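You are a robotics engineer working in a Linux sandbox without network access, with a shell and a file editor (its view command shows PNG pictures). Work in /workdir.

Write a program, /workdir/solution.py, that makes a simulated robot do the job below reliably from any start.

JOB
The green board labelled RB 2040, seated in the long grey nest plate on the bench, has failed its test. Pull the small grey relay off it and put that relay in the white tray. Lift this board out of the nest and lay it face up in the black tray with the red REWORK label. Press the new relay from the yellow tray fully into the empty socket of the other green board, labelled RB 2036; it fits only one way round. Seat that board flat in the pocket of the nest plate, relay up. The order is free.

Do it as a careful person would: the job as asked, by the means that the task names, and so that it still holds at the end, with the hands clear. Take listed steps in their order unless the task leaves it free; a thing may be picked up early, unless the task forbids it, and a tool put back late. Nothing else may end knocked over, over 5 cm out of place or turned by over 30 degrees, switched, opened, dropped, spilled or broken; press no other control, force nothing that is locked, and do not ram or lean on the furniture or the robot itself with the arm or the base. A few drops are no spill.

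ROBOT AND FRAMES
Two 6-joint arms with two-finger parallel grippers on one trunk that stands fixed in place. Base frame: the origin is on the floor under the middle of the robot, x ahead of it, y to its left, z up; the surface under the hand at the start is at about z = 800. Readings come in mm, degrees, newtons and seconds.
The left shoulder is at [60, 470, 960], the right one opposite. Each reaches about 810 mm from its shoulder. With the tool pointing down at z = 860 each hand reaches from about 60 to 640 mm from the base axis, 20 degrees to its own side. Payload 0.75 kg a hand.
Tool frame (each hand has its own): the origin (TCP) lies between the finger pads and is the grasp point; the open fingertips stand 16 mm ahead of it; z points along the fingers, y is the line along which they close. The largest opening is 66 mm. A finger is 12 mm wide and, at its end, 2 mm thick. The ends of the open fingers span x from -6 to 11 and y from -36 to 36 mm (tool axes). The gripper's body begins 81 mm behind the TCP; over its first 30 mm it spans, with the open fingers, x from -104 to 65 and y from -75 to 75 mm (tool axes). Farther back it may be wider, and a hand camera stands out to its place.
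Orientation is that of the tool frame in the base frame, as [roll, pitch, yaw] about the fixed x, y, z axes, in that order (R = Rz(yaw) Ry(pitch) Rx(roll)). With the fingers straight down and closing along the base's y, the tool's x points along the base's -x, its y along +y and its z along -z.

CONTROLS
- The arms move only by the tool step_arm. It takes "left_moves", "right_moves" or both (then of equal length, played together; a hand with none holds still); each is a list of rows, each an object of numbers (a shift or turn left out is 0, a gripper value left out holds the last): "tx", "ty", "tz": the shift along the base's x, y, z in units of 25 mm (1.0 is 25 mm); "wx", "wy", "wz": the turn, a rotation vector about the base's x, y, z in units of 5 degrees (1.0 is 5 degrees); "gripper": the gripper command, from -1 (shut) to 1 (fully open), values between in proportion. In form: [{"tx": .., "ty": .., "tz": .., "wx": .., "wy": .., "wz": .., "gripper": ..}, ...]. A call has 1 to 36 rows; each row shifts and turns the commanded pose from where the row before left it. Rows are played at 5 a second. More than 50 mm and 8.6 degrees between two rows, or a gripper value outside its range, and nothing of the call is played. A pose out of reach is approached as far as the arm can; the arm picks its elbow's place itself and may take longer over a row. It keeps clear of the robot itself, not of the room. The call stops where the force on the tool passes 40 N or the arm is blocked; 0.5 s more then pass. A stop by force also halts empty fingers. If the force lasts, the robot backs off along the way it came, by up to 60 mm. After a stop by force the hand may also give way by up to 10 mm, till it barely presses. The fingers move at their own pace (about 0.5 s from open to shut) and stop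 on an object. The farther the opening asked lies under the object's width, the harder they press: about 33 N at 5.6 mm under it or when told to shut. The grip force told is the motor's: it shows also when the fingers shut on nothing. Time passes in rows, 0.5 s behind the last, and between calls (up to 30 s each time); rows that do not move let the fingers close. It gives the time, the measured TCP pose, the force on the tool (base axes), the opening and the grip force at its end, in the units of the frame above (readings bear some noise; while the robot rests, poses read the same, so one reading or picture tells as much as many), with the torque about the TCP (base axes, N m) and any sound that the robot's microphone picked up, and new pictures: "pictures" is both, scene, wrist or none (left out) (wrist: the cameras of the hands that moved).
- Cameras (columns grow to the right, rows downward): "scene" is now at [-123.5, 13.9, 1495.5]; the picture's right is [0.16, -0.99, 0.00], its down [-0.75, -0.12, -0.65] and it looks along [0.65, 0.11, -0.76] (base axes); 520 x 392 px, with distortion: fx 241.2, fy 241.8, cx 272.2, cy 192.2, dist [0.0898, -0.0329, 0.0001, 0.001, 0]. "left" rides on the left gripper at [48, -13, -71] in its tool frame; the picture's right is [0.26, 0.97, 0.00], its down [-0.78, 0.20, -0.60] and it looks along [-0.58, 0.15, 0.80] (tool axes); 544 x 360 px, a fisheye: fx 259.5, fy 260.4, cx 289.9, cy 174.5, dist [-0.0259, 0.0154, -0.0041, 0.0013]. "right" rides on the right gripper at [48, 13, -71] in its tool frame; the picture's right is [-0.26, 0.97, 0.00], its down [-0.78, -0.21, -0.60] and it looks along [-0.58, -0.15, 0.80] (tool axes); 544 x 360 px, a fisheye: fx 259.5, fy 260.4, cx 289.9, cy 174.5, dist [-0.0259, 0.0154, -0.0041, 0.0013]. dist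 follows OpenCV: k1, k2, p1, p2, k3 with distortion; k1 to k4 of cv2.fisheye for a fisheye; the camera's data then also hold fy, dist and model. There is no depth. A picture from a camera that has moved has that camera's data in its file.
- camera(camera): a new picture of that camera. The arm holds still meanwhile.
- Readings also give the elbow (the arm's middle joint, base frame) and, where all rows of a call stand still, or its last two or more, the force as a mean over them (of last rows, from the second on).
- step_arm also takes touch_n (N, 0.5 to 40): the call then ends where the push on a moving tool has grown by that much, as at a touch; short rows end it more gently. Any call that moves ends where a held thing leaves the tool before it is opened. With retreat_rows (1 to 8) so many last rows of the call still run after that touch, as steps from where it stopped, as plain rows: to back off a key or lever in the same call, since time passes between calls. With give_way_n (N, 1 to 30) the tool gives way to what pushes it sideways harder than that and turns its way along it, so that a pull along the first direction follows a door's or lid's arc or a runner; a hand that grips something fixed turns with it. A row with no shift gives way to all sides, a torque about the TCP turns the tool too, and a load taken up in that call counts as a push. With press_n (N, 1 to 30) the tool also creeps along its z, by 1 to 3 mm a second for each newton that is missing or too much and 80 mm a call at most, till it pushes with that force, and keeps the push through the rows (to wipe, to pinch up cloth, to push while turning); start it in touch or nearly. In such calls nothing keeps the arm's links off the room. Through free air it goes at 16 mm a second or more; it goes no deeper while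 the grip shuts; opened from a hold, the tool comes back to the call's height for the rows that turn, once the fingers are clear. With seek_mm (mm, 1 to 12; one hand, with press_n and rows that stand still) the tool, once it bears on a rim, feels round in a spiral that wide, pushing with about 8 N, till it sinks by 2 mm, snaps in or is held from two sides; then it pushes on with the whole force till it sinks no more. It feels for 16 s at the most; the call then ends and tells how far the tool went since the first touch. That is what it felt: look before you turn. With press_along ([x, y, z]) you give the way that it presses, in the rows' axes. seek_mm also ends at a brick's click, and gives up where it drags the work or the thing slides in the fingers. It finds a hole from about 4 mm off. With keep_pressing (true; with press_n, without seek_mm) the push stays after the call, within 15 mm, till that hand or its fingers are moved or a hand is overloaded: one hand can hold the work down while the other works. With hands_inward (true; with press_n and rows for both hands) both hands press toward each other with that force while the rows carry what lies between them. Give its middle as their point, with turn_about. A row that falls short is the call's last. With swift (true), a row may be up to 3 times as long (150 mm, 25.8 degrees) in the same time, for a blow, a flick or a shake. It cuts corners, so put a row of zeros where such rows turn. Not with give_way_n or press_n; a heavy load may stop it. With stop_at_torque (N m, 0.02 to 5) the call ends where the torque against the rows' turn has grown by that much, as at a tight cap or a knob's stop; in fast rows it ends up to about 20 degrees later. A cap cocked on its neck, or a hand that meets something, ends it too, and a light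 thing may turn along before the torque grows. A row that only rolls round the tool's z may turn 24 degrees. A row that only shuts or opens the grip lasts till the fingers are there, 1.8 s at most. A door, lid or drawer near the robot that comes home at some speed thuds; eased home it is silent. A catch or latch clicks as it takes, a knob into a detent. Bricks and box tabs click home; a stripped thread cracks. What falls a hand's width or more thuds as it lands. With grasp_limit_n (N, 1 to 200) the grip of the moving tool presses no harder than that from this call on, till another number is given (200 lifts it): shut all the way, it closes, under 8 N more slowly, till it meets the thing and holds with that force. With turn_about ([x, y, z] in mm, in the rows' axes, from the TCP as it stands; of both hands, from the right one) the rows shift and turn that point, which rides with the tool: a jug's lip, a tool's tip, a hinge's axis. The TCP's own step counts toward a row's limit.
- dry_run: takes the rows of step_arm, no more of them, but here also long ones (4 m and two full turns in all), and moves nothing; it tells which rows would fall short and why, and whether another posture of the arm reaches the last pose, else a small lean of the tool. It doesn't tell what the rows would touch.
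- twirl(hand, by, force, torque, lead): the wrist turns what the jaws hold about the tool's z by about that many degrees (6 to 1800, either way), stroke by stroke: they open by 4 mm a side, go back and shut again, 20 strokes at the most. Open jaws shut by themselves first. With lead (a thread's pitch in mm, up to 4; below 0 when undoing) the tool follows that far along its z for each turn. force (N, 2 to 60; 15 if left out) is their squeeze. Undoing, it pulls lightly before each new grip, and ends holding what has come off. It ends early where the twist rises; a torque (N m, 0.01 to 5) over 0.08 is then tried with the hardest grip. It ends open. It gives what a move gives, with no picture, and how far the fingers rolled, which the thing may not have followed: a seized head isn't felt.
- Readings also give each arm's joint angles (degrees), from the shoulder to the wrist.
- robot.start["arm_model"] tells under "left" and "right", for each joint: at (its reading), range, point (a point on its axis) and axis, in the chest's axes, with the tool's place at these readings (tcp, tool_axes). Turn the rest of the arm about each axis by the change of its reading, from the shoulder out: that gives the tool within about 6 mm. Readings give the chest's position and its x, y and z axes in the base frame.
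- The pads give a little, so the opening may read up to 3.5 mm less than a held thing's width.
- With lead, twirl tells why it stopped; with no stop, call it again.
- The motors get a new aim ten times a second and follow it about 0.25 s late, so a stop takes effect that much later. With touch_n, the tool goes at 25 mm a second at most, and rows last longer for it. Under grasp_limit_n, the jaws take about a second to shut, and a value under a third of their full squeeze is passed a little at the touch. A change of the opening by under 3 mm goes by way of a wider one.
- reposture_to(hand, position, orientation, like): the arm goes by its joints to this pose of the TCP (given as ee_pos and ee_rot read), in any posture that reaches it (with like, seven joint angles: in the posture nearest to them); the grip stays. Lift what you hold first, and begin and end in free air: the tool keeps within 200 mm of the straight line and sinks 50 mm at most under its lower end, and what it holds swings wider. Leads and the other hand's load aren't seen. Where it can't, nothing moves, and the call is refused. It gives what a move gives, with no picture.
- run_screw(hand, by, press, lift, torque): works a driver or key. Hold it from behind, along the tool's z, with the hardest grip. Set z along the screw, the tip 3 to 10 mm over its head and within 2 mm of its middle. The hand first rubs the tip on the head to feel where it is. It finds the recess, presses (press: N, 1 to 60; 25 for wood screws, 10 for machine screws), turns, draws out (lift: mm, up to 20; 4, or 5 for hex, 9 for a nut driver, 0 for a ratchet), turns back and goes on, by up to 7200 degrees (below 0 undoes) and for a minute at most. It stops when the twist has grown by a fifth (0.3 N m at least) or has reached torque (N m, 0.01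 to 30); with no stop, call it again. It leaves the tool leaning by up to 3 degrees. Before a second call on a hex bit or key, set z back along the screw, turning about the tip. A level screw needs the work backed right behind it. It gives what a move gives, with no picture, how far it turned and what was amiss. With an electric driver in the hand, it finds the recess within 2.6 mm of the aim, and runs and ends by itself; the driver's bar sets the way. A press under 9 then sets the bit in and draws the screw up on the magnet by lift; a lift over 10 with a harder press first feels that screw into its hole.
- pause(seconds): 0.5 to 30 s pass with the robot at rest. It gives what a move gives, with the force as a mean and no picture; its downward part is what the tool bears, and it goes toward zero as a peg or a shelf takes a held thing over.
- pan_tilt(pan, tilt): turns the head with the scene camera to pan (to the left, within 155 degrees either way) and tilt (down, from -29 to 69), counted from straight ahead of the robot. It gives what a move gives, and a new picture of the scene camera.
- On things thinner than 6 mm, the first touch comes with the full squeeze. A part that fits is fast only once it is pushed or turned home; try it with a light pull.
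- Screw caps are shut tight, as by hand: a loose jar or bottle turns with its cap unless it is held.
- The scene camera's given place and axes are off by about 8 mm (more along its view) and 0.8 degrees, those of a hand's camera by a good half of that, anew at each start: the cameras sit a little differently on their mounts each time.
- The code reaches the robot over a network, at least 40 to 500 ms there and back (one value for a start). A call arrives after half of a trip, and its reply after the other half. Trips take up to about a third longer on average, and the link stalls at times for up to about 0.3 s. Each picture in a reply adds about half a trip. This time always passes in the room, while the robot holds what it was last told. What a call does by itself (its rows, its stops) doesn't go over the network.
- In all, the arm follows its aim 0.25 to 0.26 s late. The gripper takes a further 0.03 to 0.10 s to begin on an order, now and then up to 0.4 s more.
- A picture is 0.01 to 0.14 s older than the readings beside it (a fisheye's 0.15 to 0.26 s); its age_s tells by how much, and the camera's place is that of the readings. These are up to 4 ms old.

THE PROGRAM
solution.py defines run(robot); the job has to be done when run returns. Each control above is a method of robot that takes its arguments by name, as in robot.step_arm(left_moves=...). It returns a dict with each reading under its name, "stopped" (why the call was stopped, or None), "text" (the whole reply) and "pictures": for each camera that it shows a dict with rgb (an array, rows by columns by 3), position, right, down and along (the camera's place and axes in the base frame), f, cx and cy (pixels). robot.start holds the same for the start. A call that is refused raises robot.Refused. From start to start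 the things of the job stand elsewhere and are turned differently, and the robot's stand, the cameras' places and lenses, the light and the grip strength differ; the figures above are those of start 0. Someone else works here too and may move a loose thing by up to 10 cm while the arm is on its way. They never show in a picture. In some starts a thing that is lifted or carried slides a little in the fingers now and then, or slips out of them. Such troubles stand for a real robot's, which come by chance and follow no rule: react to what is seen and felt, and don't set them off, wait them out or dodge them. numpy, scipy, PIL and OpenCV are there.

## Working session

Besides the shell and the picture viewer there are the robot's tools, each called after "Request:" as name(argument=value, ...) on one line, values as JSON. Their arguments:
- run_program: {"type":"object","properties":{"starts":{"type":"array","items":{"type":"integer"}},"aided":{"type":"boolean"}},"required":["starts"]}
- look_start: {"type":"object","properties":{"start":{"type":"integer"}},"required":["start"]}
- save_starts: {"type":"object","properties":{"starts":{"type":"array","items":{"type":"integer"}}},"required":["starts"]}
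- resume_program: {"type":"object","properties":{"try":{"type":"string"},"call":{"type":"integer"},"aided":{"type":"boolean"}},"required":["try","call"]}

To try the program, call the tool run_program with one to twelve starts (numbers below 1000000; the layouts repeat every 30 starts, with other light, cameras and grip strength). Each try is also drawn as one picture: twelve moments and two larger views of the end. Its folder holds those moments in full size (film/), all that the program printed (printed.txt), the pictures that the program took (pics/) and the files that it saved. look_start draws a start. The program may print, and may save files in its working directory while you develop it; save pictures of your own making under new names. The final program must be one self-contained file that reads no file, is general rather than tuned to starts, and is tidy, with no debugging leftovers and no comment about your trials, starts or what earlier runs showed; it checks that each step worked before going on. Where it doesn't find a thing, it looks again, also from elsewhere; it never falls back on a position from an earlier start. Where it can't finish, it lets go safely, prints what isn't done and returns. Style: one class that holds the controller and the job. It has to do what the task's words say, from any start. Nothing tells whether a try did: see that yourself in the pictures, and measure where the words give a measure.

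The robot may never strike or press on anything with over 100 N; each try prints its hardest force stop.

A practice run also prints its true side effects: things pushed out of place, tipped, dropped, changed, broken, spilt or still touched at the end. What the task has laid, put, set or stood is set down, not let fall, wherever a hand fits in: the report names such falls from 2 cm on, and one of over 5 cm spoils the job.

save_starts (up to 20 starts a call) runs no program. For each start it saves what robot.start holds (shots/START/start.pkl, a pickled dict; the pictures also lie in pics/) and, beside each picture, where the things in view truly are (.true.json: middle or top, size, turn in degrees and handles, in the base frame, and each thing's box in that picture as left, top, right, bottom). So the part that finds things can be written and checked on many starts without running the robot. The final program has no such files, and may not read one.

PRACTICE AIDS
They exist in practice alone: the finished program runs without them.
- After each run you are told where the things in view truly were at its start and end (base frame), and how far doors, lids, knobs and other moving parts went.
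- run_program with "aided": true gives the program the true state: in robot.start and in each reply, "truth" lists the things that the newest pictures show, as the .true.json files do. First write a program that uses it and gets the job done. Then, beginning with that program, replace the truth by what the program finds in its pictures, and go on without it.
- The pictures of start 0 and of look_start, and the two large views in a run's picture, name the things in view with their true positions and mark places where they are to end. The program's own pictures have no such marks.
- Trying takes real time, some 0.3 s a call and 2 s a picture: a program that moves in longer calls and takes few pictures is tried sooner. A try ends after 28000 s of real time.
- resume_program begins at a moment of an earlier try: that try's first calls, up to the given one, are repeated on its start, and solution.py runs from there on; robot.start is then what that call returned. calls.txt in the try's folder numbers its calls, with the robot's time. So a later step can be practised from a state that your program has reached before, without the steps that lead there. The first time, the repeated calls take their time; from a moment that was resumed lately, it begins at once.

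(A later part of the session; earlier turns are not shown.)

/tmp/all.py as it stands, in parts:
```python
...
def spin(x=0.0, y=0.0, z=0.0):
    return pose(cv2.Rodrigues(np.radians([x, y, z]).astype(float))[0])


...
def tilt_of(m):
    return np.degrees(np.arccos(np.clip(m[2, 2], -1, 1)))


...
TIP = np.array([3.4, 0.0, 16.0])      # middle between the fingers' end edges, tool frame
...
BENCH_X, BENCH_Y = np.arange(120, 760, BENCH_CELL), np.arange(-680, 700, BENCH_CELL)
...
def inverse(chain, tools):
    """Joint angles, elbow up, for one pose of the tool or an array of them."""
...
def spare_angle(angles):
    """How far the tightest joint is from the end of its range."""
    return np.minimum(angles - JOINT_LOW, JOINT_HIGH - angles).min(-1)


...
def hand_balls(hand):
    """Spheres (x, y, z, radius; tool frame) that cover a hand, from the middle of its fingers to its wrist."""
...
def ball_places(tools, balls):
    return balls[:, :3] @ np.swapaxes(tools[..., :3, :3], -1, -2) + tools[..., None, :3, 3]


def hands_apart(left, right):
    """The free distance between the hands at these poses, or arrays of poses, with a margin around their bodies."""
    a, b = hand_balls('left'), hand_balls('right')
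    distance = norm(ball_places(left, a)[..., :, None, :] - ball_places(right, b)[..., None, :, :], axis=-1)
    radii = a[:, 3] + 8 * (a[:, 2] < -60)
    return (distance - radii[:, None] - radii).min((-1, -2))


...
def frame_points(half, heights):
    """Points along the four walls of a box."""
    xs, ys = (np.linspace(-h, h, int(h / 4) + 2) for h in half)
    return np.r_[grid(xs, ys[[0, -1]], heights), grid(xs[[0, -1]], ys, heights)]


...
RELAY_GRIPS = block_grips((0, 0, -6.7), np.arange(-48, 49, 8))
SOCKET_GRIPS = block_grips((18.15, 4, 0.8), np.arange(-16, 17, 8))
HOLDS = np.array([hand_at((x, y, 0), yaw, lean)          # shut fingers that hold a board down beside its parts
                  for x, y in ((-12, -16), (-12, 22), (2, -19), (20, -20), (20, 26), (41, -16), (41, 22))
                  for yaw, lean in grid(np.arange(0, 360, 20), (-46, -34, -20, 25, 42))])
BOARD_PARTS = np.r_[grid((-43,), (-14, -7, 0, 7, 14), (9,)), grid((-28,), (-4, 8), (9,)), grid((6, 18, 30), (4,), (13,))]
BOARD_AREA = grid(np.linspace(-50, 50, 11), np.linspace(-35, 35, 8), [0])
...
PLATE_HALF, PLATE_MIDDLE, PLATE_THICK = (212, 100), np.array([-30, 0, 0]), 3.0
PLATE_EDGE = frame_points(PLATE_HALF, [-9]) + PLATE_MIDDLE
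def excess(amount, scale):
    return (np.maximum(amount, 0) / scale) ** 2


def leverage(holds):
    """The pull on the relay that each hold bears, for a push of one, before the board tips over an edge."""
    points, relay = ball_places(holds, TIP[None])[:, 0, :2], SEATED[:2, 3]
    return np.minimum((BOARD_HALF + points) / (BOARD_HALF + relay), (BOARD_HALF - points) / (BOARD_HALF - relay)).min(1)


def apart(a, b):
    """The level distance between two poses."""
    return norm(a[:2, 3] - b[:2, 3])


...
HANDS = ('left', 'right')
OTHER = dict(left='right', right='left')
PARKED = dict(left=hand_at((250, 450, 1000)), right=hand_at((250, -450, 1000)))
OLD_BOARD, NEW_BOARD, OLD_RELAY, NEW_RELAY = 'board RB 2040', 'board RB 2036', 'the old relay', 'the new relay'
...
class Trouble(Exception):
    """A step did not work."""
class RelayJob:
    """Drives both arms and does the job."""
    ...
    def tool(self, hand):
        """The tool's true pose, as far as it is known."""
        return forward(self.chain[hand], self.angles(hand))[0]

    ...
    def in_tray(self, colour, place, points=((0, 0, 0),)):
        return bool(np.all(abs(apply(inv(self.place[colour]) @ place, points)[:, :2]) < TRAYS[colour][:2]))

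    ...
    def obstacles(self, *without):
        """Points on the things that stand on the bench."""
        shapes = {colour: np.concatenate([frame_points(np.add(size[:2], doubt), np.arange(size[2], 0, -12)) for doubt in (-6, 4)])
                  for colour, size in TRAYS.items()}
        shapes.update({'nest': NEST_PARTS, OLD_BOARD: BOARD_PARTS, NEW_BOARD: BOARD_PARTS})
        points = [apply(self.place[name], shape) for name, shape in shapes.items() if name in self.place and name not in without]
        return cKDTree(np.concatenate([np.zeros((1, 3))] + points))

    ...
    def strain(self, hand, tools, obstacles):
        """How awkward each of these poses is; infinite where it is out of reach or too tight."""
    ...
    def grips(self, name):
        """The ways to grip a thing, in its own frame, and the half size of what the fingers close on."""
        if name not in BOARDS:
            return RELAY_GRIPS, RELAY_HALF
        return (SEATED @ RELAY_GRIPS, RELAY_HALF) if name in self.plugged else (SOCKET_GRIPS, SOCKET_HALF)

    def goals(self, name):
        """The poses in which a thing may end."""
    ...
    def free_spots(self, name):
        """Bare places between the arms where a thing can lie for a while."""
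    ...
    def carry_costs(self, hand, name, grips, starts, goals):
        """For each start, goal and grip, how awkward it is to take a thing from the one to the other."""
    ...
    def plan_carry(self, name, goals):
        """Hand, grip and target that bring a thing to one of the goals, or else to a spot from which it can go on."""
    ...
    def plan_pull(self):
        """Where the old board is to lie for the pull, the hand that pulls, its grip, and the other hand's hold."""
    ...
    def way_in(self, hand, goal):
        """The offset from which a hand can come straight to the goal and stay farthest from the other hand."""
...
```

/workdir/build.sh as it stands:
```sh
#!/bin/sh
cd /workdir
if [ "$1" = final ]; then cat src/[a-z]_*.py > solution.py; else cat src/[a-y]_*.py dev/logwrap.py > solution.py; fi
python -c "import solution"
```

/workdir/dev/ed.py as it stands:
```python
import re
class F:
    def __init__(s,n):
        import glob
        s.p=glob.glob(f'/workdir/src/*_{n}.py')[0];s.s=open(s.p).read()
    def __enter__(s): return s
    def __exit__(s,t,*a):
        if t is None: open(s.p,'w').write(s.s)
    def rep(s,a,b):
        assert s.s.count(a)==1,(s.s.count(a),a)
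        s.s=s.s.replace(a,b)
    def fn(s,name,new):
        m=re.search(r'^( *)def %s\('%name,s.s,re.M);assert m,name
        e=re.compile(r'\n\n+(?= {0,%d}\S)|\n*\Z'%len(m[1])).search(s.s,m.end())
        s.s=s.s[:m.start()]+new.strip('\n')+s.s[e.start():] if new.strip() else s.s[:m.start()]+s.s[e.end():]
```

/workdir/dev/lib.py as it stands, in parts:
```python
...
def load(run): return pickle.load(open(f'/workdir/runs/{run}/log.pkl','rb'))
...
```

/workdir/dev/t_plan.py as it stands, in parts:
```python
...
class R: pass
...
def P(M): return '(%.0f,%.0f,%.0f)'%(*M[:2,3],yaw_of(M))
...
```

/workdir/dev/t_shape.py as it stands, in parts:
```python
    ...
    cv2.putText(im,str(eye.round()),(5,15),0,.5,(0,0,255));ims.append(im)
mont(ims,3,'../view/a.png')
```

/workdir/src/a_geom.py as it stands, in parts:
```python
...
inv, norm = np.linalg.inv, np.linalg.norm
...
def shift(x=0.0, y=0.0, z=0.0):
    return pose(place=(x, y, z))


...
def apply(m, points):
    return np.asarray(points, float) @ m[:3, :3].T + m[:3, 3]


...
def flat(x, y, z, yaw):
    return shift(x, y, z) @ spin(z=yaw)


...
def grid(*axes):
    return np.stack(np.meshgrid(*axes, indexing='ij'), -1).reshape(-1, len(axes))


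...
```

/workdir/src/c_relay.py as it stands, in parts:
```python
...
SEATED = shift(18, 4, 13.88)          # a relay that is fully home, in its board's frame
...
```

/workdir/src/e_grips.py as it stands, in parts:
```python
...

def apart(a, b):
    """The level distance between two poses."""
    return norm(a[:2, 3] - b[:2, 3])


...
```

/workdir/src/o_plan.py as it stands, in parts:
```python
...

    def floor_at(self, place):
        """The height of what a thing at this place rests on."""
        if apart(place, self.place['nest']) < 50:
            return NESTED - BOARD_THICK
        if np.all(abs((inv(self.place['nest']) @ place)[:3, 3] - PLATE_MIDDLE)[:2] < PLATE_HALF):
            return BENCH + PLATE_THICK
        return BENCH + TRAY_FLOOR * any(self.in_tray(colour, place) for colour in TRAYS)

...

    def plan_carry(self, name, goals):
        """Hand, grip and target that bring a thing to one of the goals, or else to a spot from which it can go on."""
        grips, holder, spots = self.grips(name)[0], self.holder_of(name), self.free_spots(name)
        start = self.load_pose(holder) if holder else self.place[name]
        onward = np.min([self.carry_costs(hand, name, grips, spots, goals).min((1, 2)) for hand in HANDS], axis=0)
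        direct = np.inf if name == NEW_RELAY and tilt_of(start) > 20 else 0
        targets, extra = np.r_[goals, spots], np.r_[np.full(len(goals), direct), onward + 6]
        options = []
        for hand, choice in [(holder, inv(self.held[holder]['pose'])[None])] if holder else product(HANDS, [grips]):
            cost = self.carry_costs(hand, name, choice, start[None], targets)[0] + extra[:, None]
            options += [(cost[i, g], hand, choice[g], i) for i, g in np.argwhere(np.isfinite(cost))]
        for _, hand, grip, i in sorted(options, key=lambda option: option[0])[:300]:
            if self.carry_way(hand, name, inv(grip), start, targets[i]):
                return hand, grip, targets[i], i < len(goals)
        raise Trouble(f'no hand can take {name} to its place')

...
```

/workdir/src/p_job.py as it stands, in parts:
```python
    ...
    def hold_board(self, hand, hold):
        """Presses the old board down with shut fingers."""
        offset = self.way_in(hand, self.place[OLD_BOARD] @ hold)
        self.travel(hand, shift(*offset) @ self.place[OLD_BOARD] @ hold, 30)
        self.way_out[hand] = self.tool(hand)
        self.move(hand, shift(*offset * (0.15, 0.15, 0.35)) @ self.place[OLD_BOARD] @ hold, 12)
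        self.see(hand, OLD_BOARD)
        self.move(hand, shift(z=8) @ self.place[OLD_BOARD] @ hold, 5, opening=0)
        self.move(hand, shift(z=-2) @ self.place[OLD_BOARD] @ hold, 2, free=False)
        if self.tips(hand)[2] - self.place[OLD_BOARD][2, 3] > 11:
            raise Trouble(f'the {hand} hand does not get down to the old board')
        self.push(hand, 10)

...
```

```bash
cd /workdir/dev; sed -i '/import least_squares/d' ../src/a_geom.py; cat > t_fuzz.py <<'E'
from lib import *
from t_plan import R,P
o=pickle.load(open('../shots/0/start.pkl','rb'));r=R();r.start=o
HALF={'white':(70,60),'black':(130,70),'yellow':(70,60),NEW_BOARD:(50,35)}
def inside(M,half,pts,m=0): return (abs(apply(inv(M),pts)[...,:2])<np.add(half,m)).all(-1)
def free(pl):
    sh={k:(pl[k],HALF[k]) for k in HALF};sh['plate']=(pl['nest']@shift(*PLATE_MIDDLE),PLATE_HALF)
    for a,(M,h) in sh.items():
        pts=apply(M,frame_points(h,[0]))
        if pts[:,0].min()<205: return False
        if any(inside(*sh[b],pts,-1 if 'plate' in (a,b) else 3).any() for b in sh if b!=a): return False
    return True
def layout(rng,move):
    while 1:
        x,y=rng.choice([500,500,500,rng.uniform(450,560)]),rng.uniform(-200,200);U=rng.uniform
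        pl={'nest':flat(x,y,811.6,90),'white':flat(x-U(175,220),y+U(-10,60),800,U(0,360)),'black':flat(x-U(170,220),y-U(220,295),800,U(84,96)) if U()<.5 else flat(x-170,y-220,800,90),
            'yellow':flat(x-70,y+280,800,90),NEW_BOARD:flat(x-U(178,265),y+U(135,265),801.6,U(0,360))}
        if not free(pl): continue
        if move:
            for _ in range(50):
                k=list(HALF)[rng.integers(4)];a=U(0,7);d=U(25,100);q=dict(pl);q[k]=shift(d*np.cos(a),d*np.sin(a))@pl[k]
                if free(q): pl=q;break
        pl[OLD_BOARD]=pl['nest'];pl[NEW_RELAY]=pl['yellow']@flat(-25,-15,816,0);return pl
def take(j,name,goals,log):
    for _ in range(4):
        h,g,t,f=j.plan_carry(name,goals);log.append(h[0]);j.place[name]=t;j.held={}
        if f: return
    raise Trouble('loops')
for seed in range(int(sys.argv[1]),int(sys.argv[2])):
    rng=np.random.default_rng(seed);j=RelayJob(r);j.place=layout(rng,seed%2);t0=time.time();log=[]
    desc=' '.join(k[-5:]+P(v) for k,v in j.place.items() if k not in(OLD_BOARD,NEW_RELAY))
    G=grid(BENCH_X,BENCH_Y,[800]).reshape(len(BENCH_X),len(BENCH_Y),3);b=G[...,0]>200
    for k in HALF: b&=~inside(j.place[k],HALF[k],G,4)
    j.bare=b.astype(np.float32);tools=dict(PARKED);j.tool=lambda h:tools[h]
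    try:
        log.append('pull');sp,p,g,ho=j.plan_pull()
        if apart(sp,j.place[OLD_BOARD])>1: take(j,OLD_BOARD,sp[None],log)
        else: log.append('INNEST')
        tools[p]=sp@g;log.append('way');j.way_in(OTHER[p],sp@ho)
        j.plugged=set();tools[p]=shift(z=20)@sp@g;j.held={p:dict(name=OLD_RELAY,pose=inv(g)@SEATED)}
        log.append('or');take(j,OLD_RELAY,j.goals(OLD_RELAY),log);tools=dict(PARKED)
        if not j.in_tray('black',sp): log.append('ob');take(j,OLD_BOARD,j.goals(OLD_BOARD),log)
        log.append('nr');take(j,NEW_RELAY,j.goals(NEW_RELAY),log);j.plugged={NEW_BOARD}
        log.append('nb');take(j,NEW_BOARD,j.goals(NEW_BOARD),log)
        print(seed,'ok',*log,'%.0fs'%(time.time()-t0),flush=True)
    except Exception as e: print(seed,'FAIL',*log,repr(e),desc,flush=True)
E
(timeout 560 python t_fuzz.py 0 60 > /tmp/f1.txt 2>&1 &  timeout 560 python t_fuzz.py 60 120 > /tmp/f2.txt 2>&1; wait); cat /tmp/f[12].txt | grep -c ' ok '; cat /tmp/f[12].txt | grep -v ' ok ' | cut -c1-220; cat /tmp/f[12].txt | grep ' ok ' | sed -E 's/^[0-9]+ ok //; s/ [0-9]+s$//' | sort | uniq -c | sort -rn | head -20
```

```text
0
0 FAIL pull r way or r ob r nr Trouble('no hand can take the new relay to its place') nest(500,-199,90) white(286,-207,-97) black(287,-460,88) ellow(430,81,90)  2036(285,-60,45)
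1 FAIL pull r way or r ob r nr Trouble('no hand can take the new relay to its place') nest(551,-184,90) white(352,-162,22) black(323,-430,90) ellow(481,96,90)  2036(299,28,94)
2 FAIL pull l way or l nr Trouble('no hand can take the new relay to its place') nest(500,7,90) white(298,57,158) black(330,-213,90) ellow(430,287,90)  2036(269,249,179)
3 FAIL pull l way or l nr Trouble('no hand can take the new relay to its place') nest(500,157,90) white(299,180,-82) black(309,-130,85) ellow(430,437,90)  2036(265,413,75)
4 FAIL pull INNEST way or r ob r nr Trouble('no hand can take the new relay to its place') nest(500,-90,90) white(308,-75,-10) black(305,-381,95) ellow(430,190,90)  2036(288,85,-69)
5 FAIL pull l way or l nr Trouble('no hand can take the new relay to its place') nest(557,159,90) white(344,177,177) black(387,-61,90) ellow(513,434,90)  2036(374,366,98)
6 FAIL pull r way or r nr Trouble('no hand can take the new relay to its place') nest(500,-52,90) white(308,7,-132) black(330,-272,90) ellow(430,228,90)  2036(293,171,44)
7 FAIL pull r way or r ob r nr Trouble('no hand can take the new relay to its place') nest(500,-186,90) white(302,-163,-30) black(330,-406,90) ellow(430,94,90)  2036(286,66,89)
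8 FAIL pull r way or r ob r nr Trouble('no hand can take the new relay to its place') nest(500,-152,90) white(308,-127,-91) black(308,-393,89) ellow(430,128,90)  2036(278,56,-106)
9 FAIL pull r way or r ob r nr Trouble('no hand can take the new relay to its place') nest(500,-174,90) white(325,-126,-6) black(330,-394,90) ellow(398,184,90)  2036(295,53,108)
10 FAIL pull INNEST way or r ob r nr Trouble('no hand can take the new relay to its place') nest(500,-67,90) white(313,-45,-117) black(330,-287,90) ellow(430,213,90)  2036(276,129,-177)
11 FAIL pull r way or r ob r nr Trouble('no hand can take the new relay to its place') nest(500,-145,90) white(290,-108,-176) black(280,-377,90) ellow(430,135,90)  2036(274,118,74)
12 FAIL pull r way or r ob r nr Trouble('no hand can take the new relay to its place') nest(534,-192,90) white(316,-192,-144) black(348,-425,93) ellow(464,88,90)  2036(276,38,-144)
13 FAIL pull l way or r ob r nr Trouble('no hand can take the new relay to its place') nest(500,21,90) white(332,-44,-94) black(326,-271,92) ellow(430,301,90)  2036(282,251,172)
14 FAIL pull l way or r nr Trouble('no hand can take the new relay to its place') nest(500,104,90) white(283,118,-88) black(289,-171,86) ellow(430,384,90)  2036(306,261,-65)
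15 FAIL pull l way or l nr Trouble('no hand can take the new relay to its place') nest(536,138,90) white(336,193,7) black(366,-82,90) ellow(403,486,90)  2036(324,303,-168)
16 FAIL pull l way or l nr Trouble('no hand can take the new relay to its place') nest(500,30,90) white(321,68,109) black(330,-190,90) ellow(430,310,90)  2036(292,258,-134)
17 FAIL pull r way or r ob r nr Trouble('no hand can take the new relay to its place') nest(500,23,90) white(308,28,139) black(299,-252,84) ellow(456,305,90)  2036(300,237,30)
18 FAIL pull INNEST way or r ob r nr Trouble('no hand can take the new relay to its place') nest(500,-114,90) white(315,-121,8) black(292,-360,88) ellow(430,166,90)  2036(292,52,-21)
19 FAIL pull INNEST way or r ob r nr Trouble('no hand can take the new relay to its place') nest(500,-90,90) white(322,-79,-101) black(330,-310,90) ellow(430,190,90)  2036(332,97,-30)
20 FAIL pull r way or r ob r nr Trouble('no hand can take the new relay to its place') nest(500,-151,90) white(301,-133,26) black(281,-423,89) ellow(430,129,90)  2036(266,19,109)
21 FAIL pull l way or r nr Trouble('no hand can take the new relay to its place') nest(500,84,90) white(321,118,-7) black(324,-208,92) ellow(439,452,90)  2036(305,306,-3)
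22 FAIL pull l way or l nr Trouble('no hand can take the new relay to its place') nest(544,183,90) white(350,216,-146) black(350,-53,86) ellow(474,463,90)  2036(339,395,-123)
23 FAIL pull l way or l nr Trouble('no hand can take the new relay to its place') nest(510,176,90) white(334,224,91) black(340,-44,90) ellow(440,456,90)  2036(267,386,-21)
24 FAIL pull l way or l nr Trouble('no hand can take the new relay to its place') nest(500,166,90) white(298,177,-43) black(294,-68,87) ellow(430,446,90)  2036(309,408,69)
25 FAIL pull l way or l nr Trouble('no hand can take the new relay to its place') nest(500,167,90) white(309,212,53) black(330,-53,90) ellow(471,470,90)  2036(270,404,100)
26 FAIL pull r way or r ob r nr Trouble('no hand can take the new relay to its place') nest(500,-173,90) white(293,-126,-163) black(330,-393,90) ellow(430,107,90)  2036(307,34,63)
27 FAIL pull INNEST way or r ob r nr Trouble('no hand can take the new relay to its place') nest(500,-79,90) white(293,-66,97) black(330,-299,90) ellow(430,201,90)  2036(283,140,-38)
28 FAIL pull r way or r nr Trouble('no hand can take the new relay to its place') nest(500,-46,90) white(299,-2,-153) black(330,-266,90) ellow(430,234,90)  2036(288,205,-150)
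29 FAIL pull l way or l nr Trouble('no hand can take the new relay to its place') nest(500,24,90) white(303,61,-20) black(289,-222,90) ellow(430,304,90)  2036(272,255,110)
30 FAIL pull l way or l nr Trouble('no hand can take the new relay to its place') nest(483,182,90) white(296,238,-72) black(313,-38,90) ellow(413,462,90)  2036(271,371,159)
31 FAIL pull l way or l ob r nr Trouble('no hand can take the new relay to its place') nest(500,69,90) white(309,163,14) black(321,-224,88) ellow(430,349,90)  2036(271,332,-106)
32 FAIL pull l way or l nr Trouble('no hand can take the new relay to its place') nest(500,176,90) white(310,236,179) black(330,-44,90) ellow(430,456,90)  2036(279,361,-66)
33 FAIL pull INNEST way or r ob r nr Trouble('no hand can take the new relay to its place') nest(500,-82,90) white(308,-72,-106) black(330,-302,90) ellow(430,198,90)  2036(255,120,-111)
34 FAIL pull l way or r nr Trouble('no hand can take the new relay to its place') nest(500,62,90) white(307,94,170) black(310,-198,86) ellow(430,342,90)  2036(279,320,6)
35 FAIL pull l way Trouble('the right hand cannot get past the other') nest(500,133,90) white(304,131,24) black(288,-102,91) ellow(402,437,90)  2036(273,283,-132)
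36 FAIL pull l way or l nr Trouble('no hand can take the new relay to its place') nest(500,184,90) white(315,187,178) black(330,-36,90) ellow(430,464,90)  2036(281,416,-95)
37 FAIL pull r way or r ob r nr Trouble('no hand can take the new relay to its place') nest(500,-172,90) white(293,-160,162) black(330,-392,90) ellow(503,82,90)  2036(316,-14,39)
38 FAIL pull l way or r nr Trouble('no hand can take the new relay to its place') nest(500,88,90) white(296,143,14) black(330,-132,90) ellow(430,368,90)  2036(279,280,174)
39 FAIL pull r way or r ob r nr Trouble('no hand can take the new relay to its place') nest(500,-146,90) white(311,-115,-75) black(319,-436,92) ellow(428,176,90)  2036(255,75,76)
40 FAIL pull r way or r ob r nr Trouble('no hand can take the new relay to its place') nest(500,-181,90) white(311,-176,-81) black(330,-401,90) ellow(430,99,90)  2036(307,-28,133)
41 FAIL pull r way or r ob r nr Trouble('no hand can take the new relay to its place') nest(555,-150,90) white(343,-100,126) black(316,-360,90) ellow(485,130,90)  2036(325,29,-136)
42 FAIL pull l way or l nr Trouble('no hand can take the new relay to its place') nest(500,171,90) white(296,218,160) black(302,-54,94) ellow(430,451,90)  2036(267,404,128)
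43 FAIL pull r way or r ob r nr Trouble('no hand can take the new relay to its place') nest(500,-192,90) white(287,-161,81) black(330,-412,90) ellow(490,62,90)  2036(299,-2,162)
44 FAIL pull r way or r nr Trouble('no hand can take the new relay to its place') nest(500,-19,90) white(312,-14,-6) black(330,-239,90) ellow(430,261,90)  2036(276,131,-32)
45 FAIL pull l way or r nr Trouble('no hand can take the new relay to its place') nest(500,105,90) white(288,131,-79) black(330,-115,90) ellow(430,385,90)  2036(262,266,-118)
46 FAIL pull INNEST way or r ob r nr Trouble('no hand can take the new relay to its place') nest(500,-91,90) white(297,-36,31) black(330,-311,90) ellow(430,189,90)  2036(255,111,-91)
47 FAIL pull l way or r nr Trouble('no hand can take the new relay to its place') nest(540,44,90) white(346,56,-103) black(370,-176,90) ellow(559,361,90)  2036(346,259,22)
48 FAIL pull r way or r ob r nr Trouble('no hand can take the new relay to its place') nest(524,-174,90) white(313,-169,174) black(349,-438,89) ellow(454,106,90)  2036(292,89,164)
49 FAIL pull l way or r nr Trouble('no hand can take the new relay to its place') nest(500,74,90) white(312,90,-2) black(302,-186,95) ellow(491,425,90)  2036(286,228,-42)
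50 FAIL pull r way or r ob r nr Trouble('no hand can take the new relay to its place') nest(500,-84,90) white(302,-83,-17) black(330,-304,90) ellow(430,196,90)  2036(294,172,48)
51 FAIL pull r way or r ob r nr Trouble('no hand can take the new relay to its place') nest(554,-98,90) white(343,-34,78) black(384,-318,90) ellow(484,182,90)  2036(312,92,177)
52 FAIL pull l way or l nr Trouble('no hand can take the new relay to its place') nest(500,18,90) white(317,62,91) black(330,-202,90) ellow(430,298,90)  2036(298,283,114)
53 FAIL pull l way or l ob Trouble('no hand can take board RB 2040 to its place') nest(500,-45,90) white(336,-30,-93) black(330,-265,90) ellow(430,235,90)  2036(297,145,155)
54 FAIL pull l way or l nr Trouble('no hand can take the new relay to its place') nest(500,85,90) white(319,87,-83) black(289,-206,87) ellow(430,365,90)  2036(264,308,-63)
55 FAIL pull r way or r nr Trouble('no hand can take the new relay to its place') nest(500,-43,90) white(297,-19,109) black(330,-263,90) ellow(463,246,90)  2036(258,173,-99)
56 FAIL pull l way or l nr Trouble('no hand can take the new relay to its place') nest(500,192,90) white(292,220,85) black(330,-28,90) ellow(430,472,90)  2036(291,404,94)
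57 FAIL pull l way or l nr Trouble('no hand can take the new relay to its place') nest(525,136,90) white(335,154,56) black(319,-105,88) ellow(494,437,90)  2036(331,334,-18)
58 FAIL pull l way or l nr Trouble('no hand can take the new relay to its place') nest(500,55,90) white(315,82,170) black(330,-165,90) ellow(430,335,90)  2036(281,297,-90)
59 FAIL pull r way or r ob r nr Trouble('no hand can take the new relay to its place') nest(500,-161,90) white(310,-156,-161) black(330,-445,93) ellow(430,119,90)  2036(297,-19,170)
60 FAIL pull r way or r nr Trouble('no hand can take the new relay to its place') nest(500,-33,90) white(291,24,72) black(330,-253,90) ellow(430,247,90)  2036(305,213,109)
61 FAIL pull r way or r ob r nr Trouble('no hand can take the new relay to its place') nest(500,-137,90) white(284,-112,-108) black(324,-409,95) ellow(403,115,90)  2036(301,23,98)
62 FAIL pull l way or r nr Trouble('no hand can take the new relay to its place') nest(500,17,90) white(286,29,-86) black(286,-214,91) ellow(430,297,90)  2036(290,262,-31)
63 FAIL pull INNEST way or r ob r nr Trouble('no hand can take the new relay to its place') nest(512,-121,90) white(314,-117,62) black(327,-372,96) ellow(477,152,90)  2036(291,77,65)
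64 FAIL pull r way or r nr Trouble('no hand can take the new relay to its place') nest(500,22,90) white(294,16,-14) black(330,-198,90) ellow(430,302,90)  2036(278,259,-113)
65 FAIL pull r way or r ob r nr Trouble('no hand can take the new relay to its place') nest(500,-50,90) white(286,-16,174) black(282,-304,90) ellow(430,230,90)  2036(290,157,-0)
66 FAIL pull r way or r ob r nr Trouble('no hand can take the new relay to its place') nest(500,-108,90) white(310,-108,91) black(317,-347,92) ellow(430,172,90)  2036(273,39,-121)
67 FAIL pull r way or r ob r nr Trouble('no hand can take the new relay to its place') nest(500,-151,90) white(304,-161,73) black(304,-437,86) ellow(407,146,90)  2036(298,10,-74)
68 FAIL pull l way or r nr Trouble('no hand can take the new relay to its place') nest(500,69,90) white(297,128,-111) black(304,-197,86) ellow(430,349,90)  2036(308,302,-19)
69 FAIL pull l way or r nr Trouble('no hand can take the new relay to its place') nest(500,82,90) white(282,123,4) black(330,-138,90) ellow(495,371,90)  2036(250,306,-96)
70 FAIL pull r way or r ob r nr Trouble('no hand can take the new relay to its place') nest(500,-172,90) white(301,-144,-9) black(302,-421,95) ellow(430,108,90)  2036(269,1,-5)
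71 FAIL pull l way or l nr Trouble('no hand can take the new relay to its place') nest(500,104,90) white(296,109,16) black(330,-116,90) ellow(430,384,90)  2036(290,351,14)
72 FAIL pull INNEST way or r ob r nr Trouble('no hand can take the new relay to its place') nest(500,-61,90) white(294,-39,-177) black(330,-281,90) ellow(430,219,90)  2036(255,142,-77)
73 FAIL pull r way or r ob r nr Trouble('no hand can take the new relay to its place') nest(500,-159,90) white(305,-117,42) black(291,-403,94) ellow(496,159,90)  2036(312,99,6)
74 FAIL pull l way or r nr Trouble('no hand can take the new relay to its place') nest(500,71,90) white(295,100,-171) black(293,-222,93) ellow(430,351,90)  2036(277,331,-138)
75 FAIL pull r way or l nr Trouble('no hand can take the new relay to its place') nest(505,3,90) white(317,85,-112) black(335,-217,90) ellow(435,283,90)  2036(310,232,170)
76 FAIL pull r way or r nr Trouble('no hand can take the new relay to its place') nest(500,-59,90) white(317,-37,169) black(330,-279,90) ellow(430,221,90)  2036(275,95,-108)
77 FAIL pull r way or r ob r nr Trouble('no hand can take the new relay to its place') nest(500,-165,90) white(323,-118,74) black(330,-385,90) ellow(465,189,90)  2036(299,74,159)
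78 FAIL pull r way or r nr Trouble('no hand can take the new relay to its place') nest(516,16,90) white(317,58,92) black(302,-248,96) ellow(446,296,90)  2036(335,205,144)
79 FAIL pull r way or r ob r nr Trouble('no hand can take the new relay to its place') nest(513,-113,90) white(309,-123,-162) black(317,-390,90) ellow(443,167,90)  2036(289,151,-2)
80 FAIL pull r way or r ob r nr Trouble('no hand can take the new relay to its place') nest(500,-135,90) white(303,-93,-171) black(330,-355,90) ellow(430,145,90)  2036(307,107,180)
81 FAIL pull INNEST way or r ob r nr Trouble('no hand can take the new relay to its place') nest(500,-68,90) white(294,-25,75) black(320,-318,89) ellow(497,278,90)  2036(305,182,-32)
82 FAIL pull l way or l nr Trouble('no hand can take the new relay to its place') nest(500,143,90) white(319,139,-176) black(330,-77,90) ellow(430,423,90)  2036(247,289,87)
83 FAIL pull l way or r nr Trouble('no hand can take the new relay to its place') nest(500,52,90) white(311,66,89) black(330,-168,90) ellow(430,332,90)  2036(311,207,-146)
84 FAIL pull l way or r nr Trouble('no hand can take the new relay to its place') nest(500,100,90) white(285,106,-95) black(330,-120,90) ellow(430,380,90)  2036(297,271,-58)
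85 FAIL pull l way or l nr Trouble('no hand can take the new relay to its place') nest(500,184,90) white(316,195,16) black(316,-96,87) ellow(509,491,90)  2036(287,401,-46)
86 FAIL pull l way or r nr Trouble('no hand can take the new relay to its place') nest(500,46,90) white(308,62,-74) black(330,-174,90) ellow(430,326,90)  2036(311,234,123)
87 FAIL pull r way or r ob r nr Trouble('no hand can take the new relay to its place') nest(500,-131,90) white(303,-111,68) black(330,-351,90) ellow(430,149,90)  2036(303,104,108)
88 FAIL pull l way or l nr Trouble('no hand can take the new relay to its place') nest(500,110,90) white(307,156,53) black(316,-124,87) ellow(430,390,90)  2036(261,324,75)
89 FAIL pull l way or l nr Trouble('no hand can take the new relay to its place') nest(537,83,90) white(353,153,81) black(367,-137,90) ellow(467,363,90)  2036(286,312,-142)
90 FAIL pull l way Trouble('the right hand cannot get past the other') nest(500,135,90) white(302,171,-112) black(288,-90,95) ellow(430,415,90)  2036(312,311,132)
91 FAIL pull l way or l nr Trouble('no hand can take the new relay to its place') nest(489,176,90) white(316,241,81) black(319,-44,90) ellow(419,456,90)  2036(286,385,-102)
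92 FAIL pull r way or r nr Trouble('no hand can take the new relay to its place') nest(500,-16,90) white(294,-3,10) black(330,-236,90) ellow(430,264,90)  2036(287,223,-3)
93 FAIL pull r way or l nr Trouble('no hand can take the new relay to its place') nest(500,-16,90) white(305,20,20) black(330,-236,90) ellow(515,317,90)  2036(284,218,12)
94 FAIL pull l way or r nr Trouble('no hand can take the new relay to its place') nest(505,123,90) white(291,123,170) black(309,-109,86) ellow(435,403,90)  2036(298,338,51)
95 FAIL pull r way or r ob r nr Trouble('no hand can take the new relay to its place') nest(500,-110,90) white(308,-91,172) black(291,-389,89) ellow(430,170,90)  2036(329,47,104)
96 FAIL pull l way or l ob r nr Trouble('no hand can take the new relay to its place') nest(530,19,90) white(333,47,-113) black(312,-269,87) ellow(460,299,90)  2036(281,178,49)
97 FAIL pull r way or r ob r nr Trouble('no hand can take the new relay to its place') nest(500,-177,90) white(282,-187,98) black(330,-397,90) ellow(430,103,90)  2036(320,-23,-164)
98 FAIL pull l way or l nr Trouble('no hand can take the new relay to its place') nest(500,155,90) white(310,208,12) black(330,-65,90) ellow(430,435,90)  2036(279,309,15)
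99 FAIL pull l way or l nr Trouble('no hand can take the new relay to its place') nest(500,191,90) white(318,199,-174) black(290,-98,91) ellow(391,563,90)  2036(310,375,110)
100 FAIL pull l way or r nr Trouble('no hand can take the new relay to its place') nest(500,24,90) white(300,55,67) black(330,-196,90) ellow(430,304,90)  2036(316,201,38)
101 FAIL pull l way or r nr Trouble('no hand can take the new relay to its place') nest(500,114,90) white(298,125,-28) black(295,-148,90) ellow(430,394,90)  2036(290,375,81)
102 FAIL pull l way or l nr Trouble('no hand can take the new relay to its place') nest(500,130,90) white(312,167,167) black(330,-90,90) ellow(430,410,90)  2036(273,394,87)
103 FAIL pull r way or r ob r nr Trouble('no hand can take the new relay to its place') nest(559,-140,90) white(373,-117,-173) black(352,-428,85) ellow(489,140,90)  2036(355,130,22)
104 FAIL pull INNEST way or r ob r nr Trouble('no hand can take the new relay to its place') nest(500,-114,90) white(319,-97,-89) black(330,-334,90) ellow(430,166,90)  2036(286,105,-63)
105 FAIL pull r way or r ob r nr Trouble('no hand can take the new relay to its place') nest(520,-161,90) white(309,-96,74) black(350,-381,90) ellow(450,119,90)  2036(295,53,103)
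106 FAIL pull l way or r nr Trouble('no hand can take the new relay to its place') nest(500,28,90) white(307,65,79) black(330,-192,90) ellow(430,308,90)  2036(289,233,-9)
107 FAIL pull l way or l nr Trouble('no hand can take the new relay to its place') nest(521,1,90) white(313,25,28) black(302,-231,94) ellow(451,281,90)  2036(293,226,15)
108 FAIL pull r way or r ob r nr Trouble('no hand can take the new relay to its place') nest(544,-153,90) white(353,-146,27) black(329,-406,91) ellow(474,127,90)  2036(320,54,148)
109 FAIL pull r way or r ob r nr Trouble('no hand can take the new relay to its place') nest(500,-192,90) white(289,-186,73) black(330,-412,90) ellow(430,88,90)  2036(303,24,-49)
110 FAIL pull l way or r nr Trouble('no hand can take the new relay to its place') nest(500,85,90) white(302,92,-45) black(295,-142,89) ellow(430,365,90)  2036(276,254,23)
111 FAIL pull l way or l nr Trouble('no hand can take the new relay to its place') nest(500,154,90) white(317,198,73) black(321,-74,89) ellow(428,476,90)  2036(280,392,69)
112 FAIL pull l way or r nr Trouble('no hand can take the new relay to its place') nest(463,119,90) white(287,115,179) black(293,-101,90) ellow(393,399,90)  2036(262,295,-100)
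113 FAIL pull r way or l nr Trouble('no hand can take the new relay to its place') nest(500,-14,90) white(303,20,-118) black(317,-246,95) ellow(510,268,90)  2036(285,223,-59)
114 FAIL pull r way or r ob r nr Trouble('no hand can take the new relay to its place') nest(500,-187,90) white(307,-157,48) black(330,-407,90) ellow(430,93,90)  2036(314,25,178)
115 FAIL pull r way or r ob r nr Trouble('no hand can take the new relay to its place') nest(500,-128,90) white(304,-129,155) black(330,-348,90) ellow(475,152,90)  2036(267,118,-42)
116 FAIL pull l way or r nr Trouble('no hand can take the new relay to its place') nest(531,78,90) white(336,87,90) black(361,-142,90) ellow(461,358,90)  2036(309,239,160)
117 FAIL pull l way or r nr Trouble('no hand can take the new relay to its place') nest(500,42,90) white(309,68,109) black(330,-178,90) ellow(402,326,90)  2036(288,200,-159)
118 FAIL pull l way or l nr Trouble('no hand can take the new relay to its place') nest(500,146,90) white(300,145,-138) black(303,-124,86) ellow(430,426,90)  2036(267,322,-102)
119 FAIL pull r way or r ob r nr Trouble('no hand can take the new relay to its place') nest(537,-192,90) white(343,-166,-122) black(367,-412,90) ellow(531,125,90)  2036(309,-30,-14)
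```

```bash
cd /workdir/dev; sed -i 's/flat(-25,-15,816,0)/flat(-25,-15,16,0)/' t_fuzz.py; python - <<'E'
import re
s=open('t_fuzz.py').read()
s=s.replace("""for seed in range(int(sys.argv[1]),int(sys.argv[2])):
    rng=np.random.default_rng(seed);j=RelayJob(r);j.place=layout(rng,seed%2);t0=time.time();log=[]
    desc=' '.join(k[-5:]+P(v) for k,v in j.place.items() if k not in(OLD_BOARD,NEW_RELAY))
""","""def make(seed):
    rng=np.random.default_rng(seed);j=RelayJob(r);j.place=layout(rng,seed%2)
""").replace("""    j.bare=b.astype(np.float32);tools""","""    j.bare=b.astype(np.float32);return j
for seed in eval(sys.argv[1]) if __name__=='__main__' else []:
    j=make(seed);t0=time.time();log=[];desc=' '.join(k[-5:]+P(v) for k,v in j.place.items() if k not in(OLD_BOARD,NEW_RELAY))
    tools""")
open('t_fuzz.py','w').write(s)
E
cat > t_spots.py <<'E'
from t_fuzz import *
ims=[]
for seed in map(int,sys.argv[1:]):
    j=make(seed);im=np.full((420,520,3),255,np.uint8);px=lambda p:(int(260-p[1]*0.6),int(420-(p[0]-100)*0.6-60))
    for p in j.obstacles().data: cv2.circle(im,px(p),1,(0,0,0),-1)
    for p in np.r_[apply(j.place['nest'],PLATE_EDGE),apply(j.place[NEW_BOARD],BOARD_AREA)]: cv2.circle(im,px(p),1,(150,150,150),-1)
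    S=j.free_spots(OLD_BOARD)
    for s in S: cv2.circle(im,px(s[:3,3]),3,(0,160,0),-1)
    sp,p,g,ho=j.plan_pull();cv2.circle(im,px(sp[:3,3]),6,(0,0,255),2);cv2.putText(im,str(seed),(5,20),0,.6,(0,0,0));cv2.line(im,px((100,0)),px((700,0)),(255,200,200));ims.append(im)
    print(seed,len(S),P(sp),p,j.strain(p,(sp@g)[None],j.obstacles(OLD_BOARD)),j.strain(OTHER[p],(sp@ho)[None],j.obstacles(OLD_BOARD)),leverage(ho[None]),apply(ho,TIP))
cv2.imwrite('../view/a.png',np.hstack(ims))
E
python t_spots.py 4 18 53
```

```text
4 72 (500,-90,90) right [0.79] [6.62] [0.28] [41. 22.  0.]
18 84 (500,-114,90) right [0.64] [8.03] [0.28] [41. 22.  0.]
53 78 (500,80,180) left [1.14] [7.09] [0.28] [41. 22.  0.]
```

View /workdir/view/a.png

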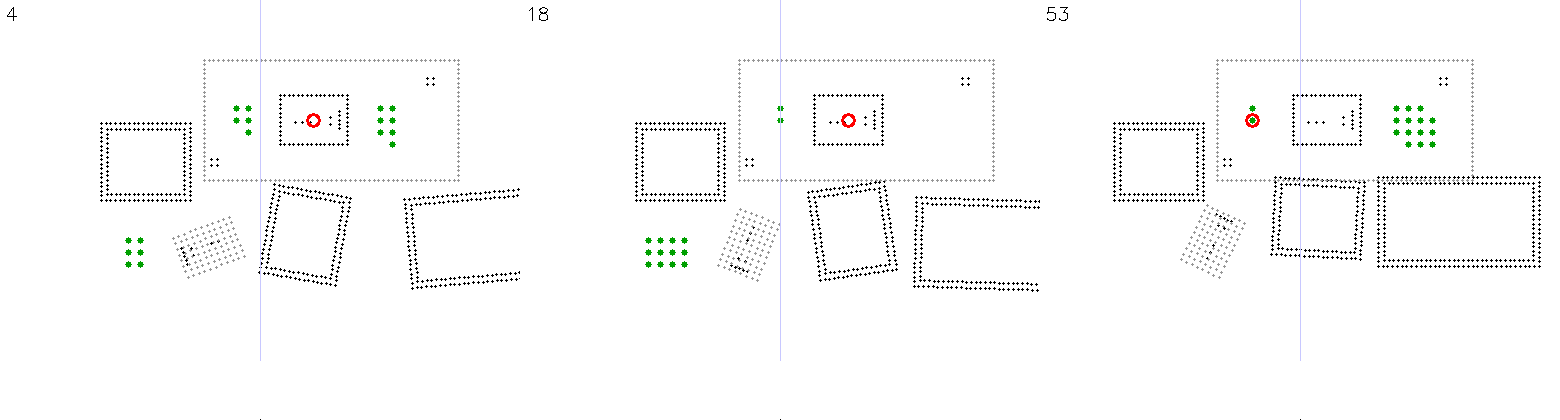

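```bash
cd /workdir/dev; python - <<'E'
from ed import F
with F('job') as f:
    f.fn('way_in','')
    f.rep('''        offset = self.way_in(hand, self.place[OLD_BOARD] @ hold)
''','''        offset, room = self.way_in(hand, self.place[OLD_BOARD] @ hold, self.tool(OTHER[hand]))
        if room < 8:
            raise Trouble(f'the {hand} hand cannot get past the other')
''')
with F('plan') as f:
    f.fn('plan_pull','''    def way_in(self, hand, goal, other):
        """The offset from which a hand can come straight to the goal, and how far it then stays from the other hand."""
        offsets = np.array([apply(spin(z=angle), (100, 0, 75)) for angle in range(0, 360, 15)])
        tools = np.array([[shift(*share * offset) @ goal for share in (0.25, 0.5, 0.75, 1)] for offset in offsets])
        room = hands_apart(**{hand: tools, OTHER[hand]: other})
        room *= spare_angle(inverse(self.chain[hand], tools)) > 1
        room *= self.room(hand, tools, self.obstacles(OLD_BOARD)) > 6
        best = np.argmax((room.mean(1) + room.min(1)) * (room.min(1) > 0))
        return offsets[best], room[best].min()

    def pull_spots(self):
        """The places where the old board could lie for the pull, and the cost of the detour over each."""
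        board, in_tray = self.place[OLD_BOARD], self.goals(OLD_BOARD)
        spots = np.concatenate([[board], in_tray, self.free_spots(OLD_BOARD)])
        there = self.least_costs(OLD_BOARD, SEATED @ RELAY_GRIPS, board[None], spots)[0]
        there = 4 + np.minimum(there, 15) / 2
        there[0] = np.inf if tilt_of(board) > 4 else 12 * self.in_nest(board)      # it rocks on the sprung probes
        onward = np.minimum(6 + self.least_costs(OLD_BOARD, SOCKET_GRIPS, spots, in_tray).min(1) / 2, 50)
        return spots, there + np.where([self.in_tray('black', spot) for spot in spots], 0, onward)

    def plan_pull(self):
        """Where the old board is to lie for the pull, the hand that pulls, its grip, and the other hand's hold."""
        (spots, detour), grips, obstacles = self.pull_spots(), SEATED @ RELAY_GRIPS, self.obstacles(OLD_BOARD)
        least, plan = np.inf, None
        for puller, holder in OTHER.items():
            pairs = pair_costs(puller, holder)
            pull = self.carry_costs(puller, OLD_BOARD, RELAY_GRIPS, spots @ SEATED, self.goals(OLD_RELAY)[:24])
            pull = pull.min(1) + detour[:, None]
            for spot, costs in sorted(zip(spots, pull), key=lambda option: option[1].min()):
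                if costs.min() >= least:
                    break
                cost = costs[:, None] + pairs + self.strain(holder, spot @ HOLDS, obstacles)
                for g, h in zip(*np.unravel_index(np.argsort(cost, axis=None)[:20], cost.shape)):
                    if cost[g, h] < least and self.way_in(holder, spot @ HOLDS[h], spot @ grips[g])[1] > 14:
                        least, plan = cost[g, h], (spot, puller, grips[g], HOLDS[h])
        if not plan:
            raise Trouble('both hands cannot get at the old board together')
        return plan
''')
    f.rep('''    def plan_carry(self''','''    def least_costs(self, name, grips, starts, goals):
        """For each start and goal, the cost of the carry with the best hand and grip."""
        return np.min([self.carry_costs(hand, name, grips, starts, goals) for hand in HANDS], axis=(0, 3))

    def plan_carry(self''')
    f.rep("onward = np.min([self.carry_costs(hand, name, grips, spots, goals).min((1, 2)) for hand in HANDS], axis=0)","onward = self.least_costs(name, grips, spots, goals).min(1)")
    f.rep('''    def floor_at(self, place):
        """The height of what a thing at this place rests on."""
        if apart(place, self.place['nest']) < 50:''','''    def in_nest(self, place):
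        return apart(place, self.place['nest']) < 50

    def floor_at(self, place):
        """The height of what a thing at this place rests on."""
        if self.in_nest(place):''')
with F('grips') as f:
    f.rep('''def apart(a, b):''','''def pair_costs(puller, holder):
    """For each grip on a seated relay and each hold on its board, how badly the two go together."""
    lifted = [shift(z=z) @ SEATED @ RELAY_GRIPS[:, None] for z in (0, 18, 36)]
    between_hands = np.min([hands_apart(**{puller: grips, holder: HOLDS}) for grips in lifted], axis=0)
    balls = hand_balls(holder)
    to_parts = (cKDTree(BOARD_PARTS).query(ball_places(HOLDS, balls))[0] - balls[:, 3]).min(1)
    cost = excess(30 - between_hands, 8) + excess(14 - to_parts, 4) + excess(0.6 - leverage(HOLDS), 0.25)
    return np.where((between_hands > 10) & (to_parts > 6), cost, np.inf)


def apart(a, b):''')
E
cat > fuzz.sh <<'E'
cd /workdir/dev; (timeout 560 python t_fuzz.py "range($1,$1+45)" > /tmp/f1.txt 2>&1 &  timeout 560 python t_fuzz.py "range($1+45,$1+90)" > /tmp/f2.txt 2>&1; wait); cat /tmp/f[12].txt | grep -c ' ok '; cat /tmp/f[12].txt | grep -v ' ok ' | cut -c1-200 | head -8; cat /tmp/f[12].txt | grep ' ok ' | sed -E 's/^[0-9]+ ok //; s/ [0-9]+s$//' | sort | uniq -c | sort -rn | head -14
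E
sh fuzz.sh 1
```

```text
0
1 FAIL pull r way TypeError("RelayJob.way_in() missing 1 required positional argument: 'other'") nest(551,-184,90) white(352,-162,22) black(323,-430,90) ellow(481,96,90)  2036(299,28,94)
2 FAIL pull l way TypeError("RelayJob.way_in() missing 1 required positional argument: 'other'") nest(500,7,90) white(298,57,158) black(330,-213,90) ellow(430,287,90)  2036(269,249,179)
3 FAIL pull l way TypeError("RelayJob.way_in() missing 1 required positional argument: 'other'") nest(500,157,90) white(299,180,-82) black(309,-130,85) ellow(430,437,90)  2036(265,413,75)
4 FAIL pull INNEST way TypeError("RelayJob.way_in() missing 1 required positional argument: 'other'") nest(500,-90,90) white(308,-75,-10) black(305,-381,95) ellow(430,190,90)  2036(288,85,-69)
5 FAIL pull l way TypeError("RelayJob.way_in() missing 1 required positional argument: 'other'") nest(557,159,90) white(344,177,177) black(387,-61,90) ellow(513,434,90)  2036(374,366,98)
6 FAIL pull r way TypeError("RelayJob.way_in() missing 1 required positional argument: 'other'") nest(500,-52,90) white(308,7,-132) black(330,-272,90) ellow(430,228,90)  2036(293,171,44)
7 FAIL pull r way TypeError("RelayJob.way_in() missing 1 required positional argument: 'other'") nest(500,-186,90) white(302,-163,-30) black(330,-406,90) ellow(430,94,90)  2036(286,66,89)
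8 FAIL pull r way TypeError("RelayJob.way_in() missing 1 required positional argument: 'other'") nest(500,-152,90) white(308,-127,-91) black(308,-393,89) ellow(430,128,90)  2036(278,56,-106)
```

```bash
cd /workdir/dev; sed -i "s/log.append('way');j.way_in(OTHER\[p\],sp@ho)/pass/" t_fuzz.py; sh fuzz.sh 1; cd ..; ./build.sh; sed -i 's/else 12 \* self.in_nest(board)/else -30 * self.in_nest(board)/' solution.py; grep -c "else -30" solution.py
```

```text
89
53 FAIL pull l or l ob Trouble('no hand can take board RB 2040 to its place') nest(500,-45,90) white(336,-30,-93) black(330,-265,90) ellow(430,235,90)  2036(297,145,155)
     25 pull l or l nr l nb l
     23 pull r or r ob r nr l nb r
     15 pull l or r nr l nb l
      7 pull r or r nr l nb l
      5 pull INNEST or r ob r nr l nb r r
      3 pull r or r ob r nr l nb l r
      3 pull INNEST or r ob r nr l nb r
      2 pull r or r ob r nr l nb l
      2 pull INNEST or r ob r nr l nb l
      1 pull r or r nr l nb r r
      1 pull r or l nr l nb l
      1 pull l or r ob r nr l nb l
      1 pull l or l ob r nr l nb l
1
```

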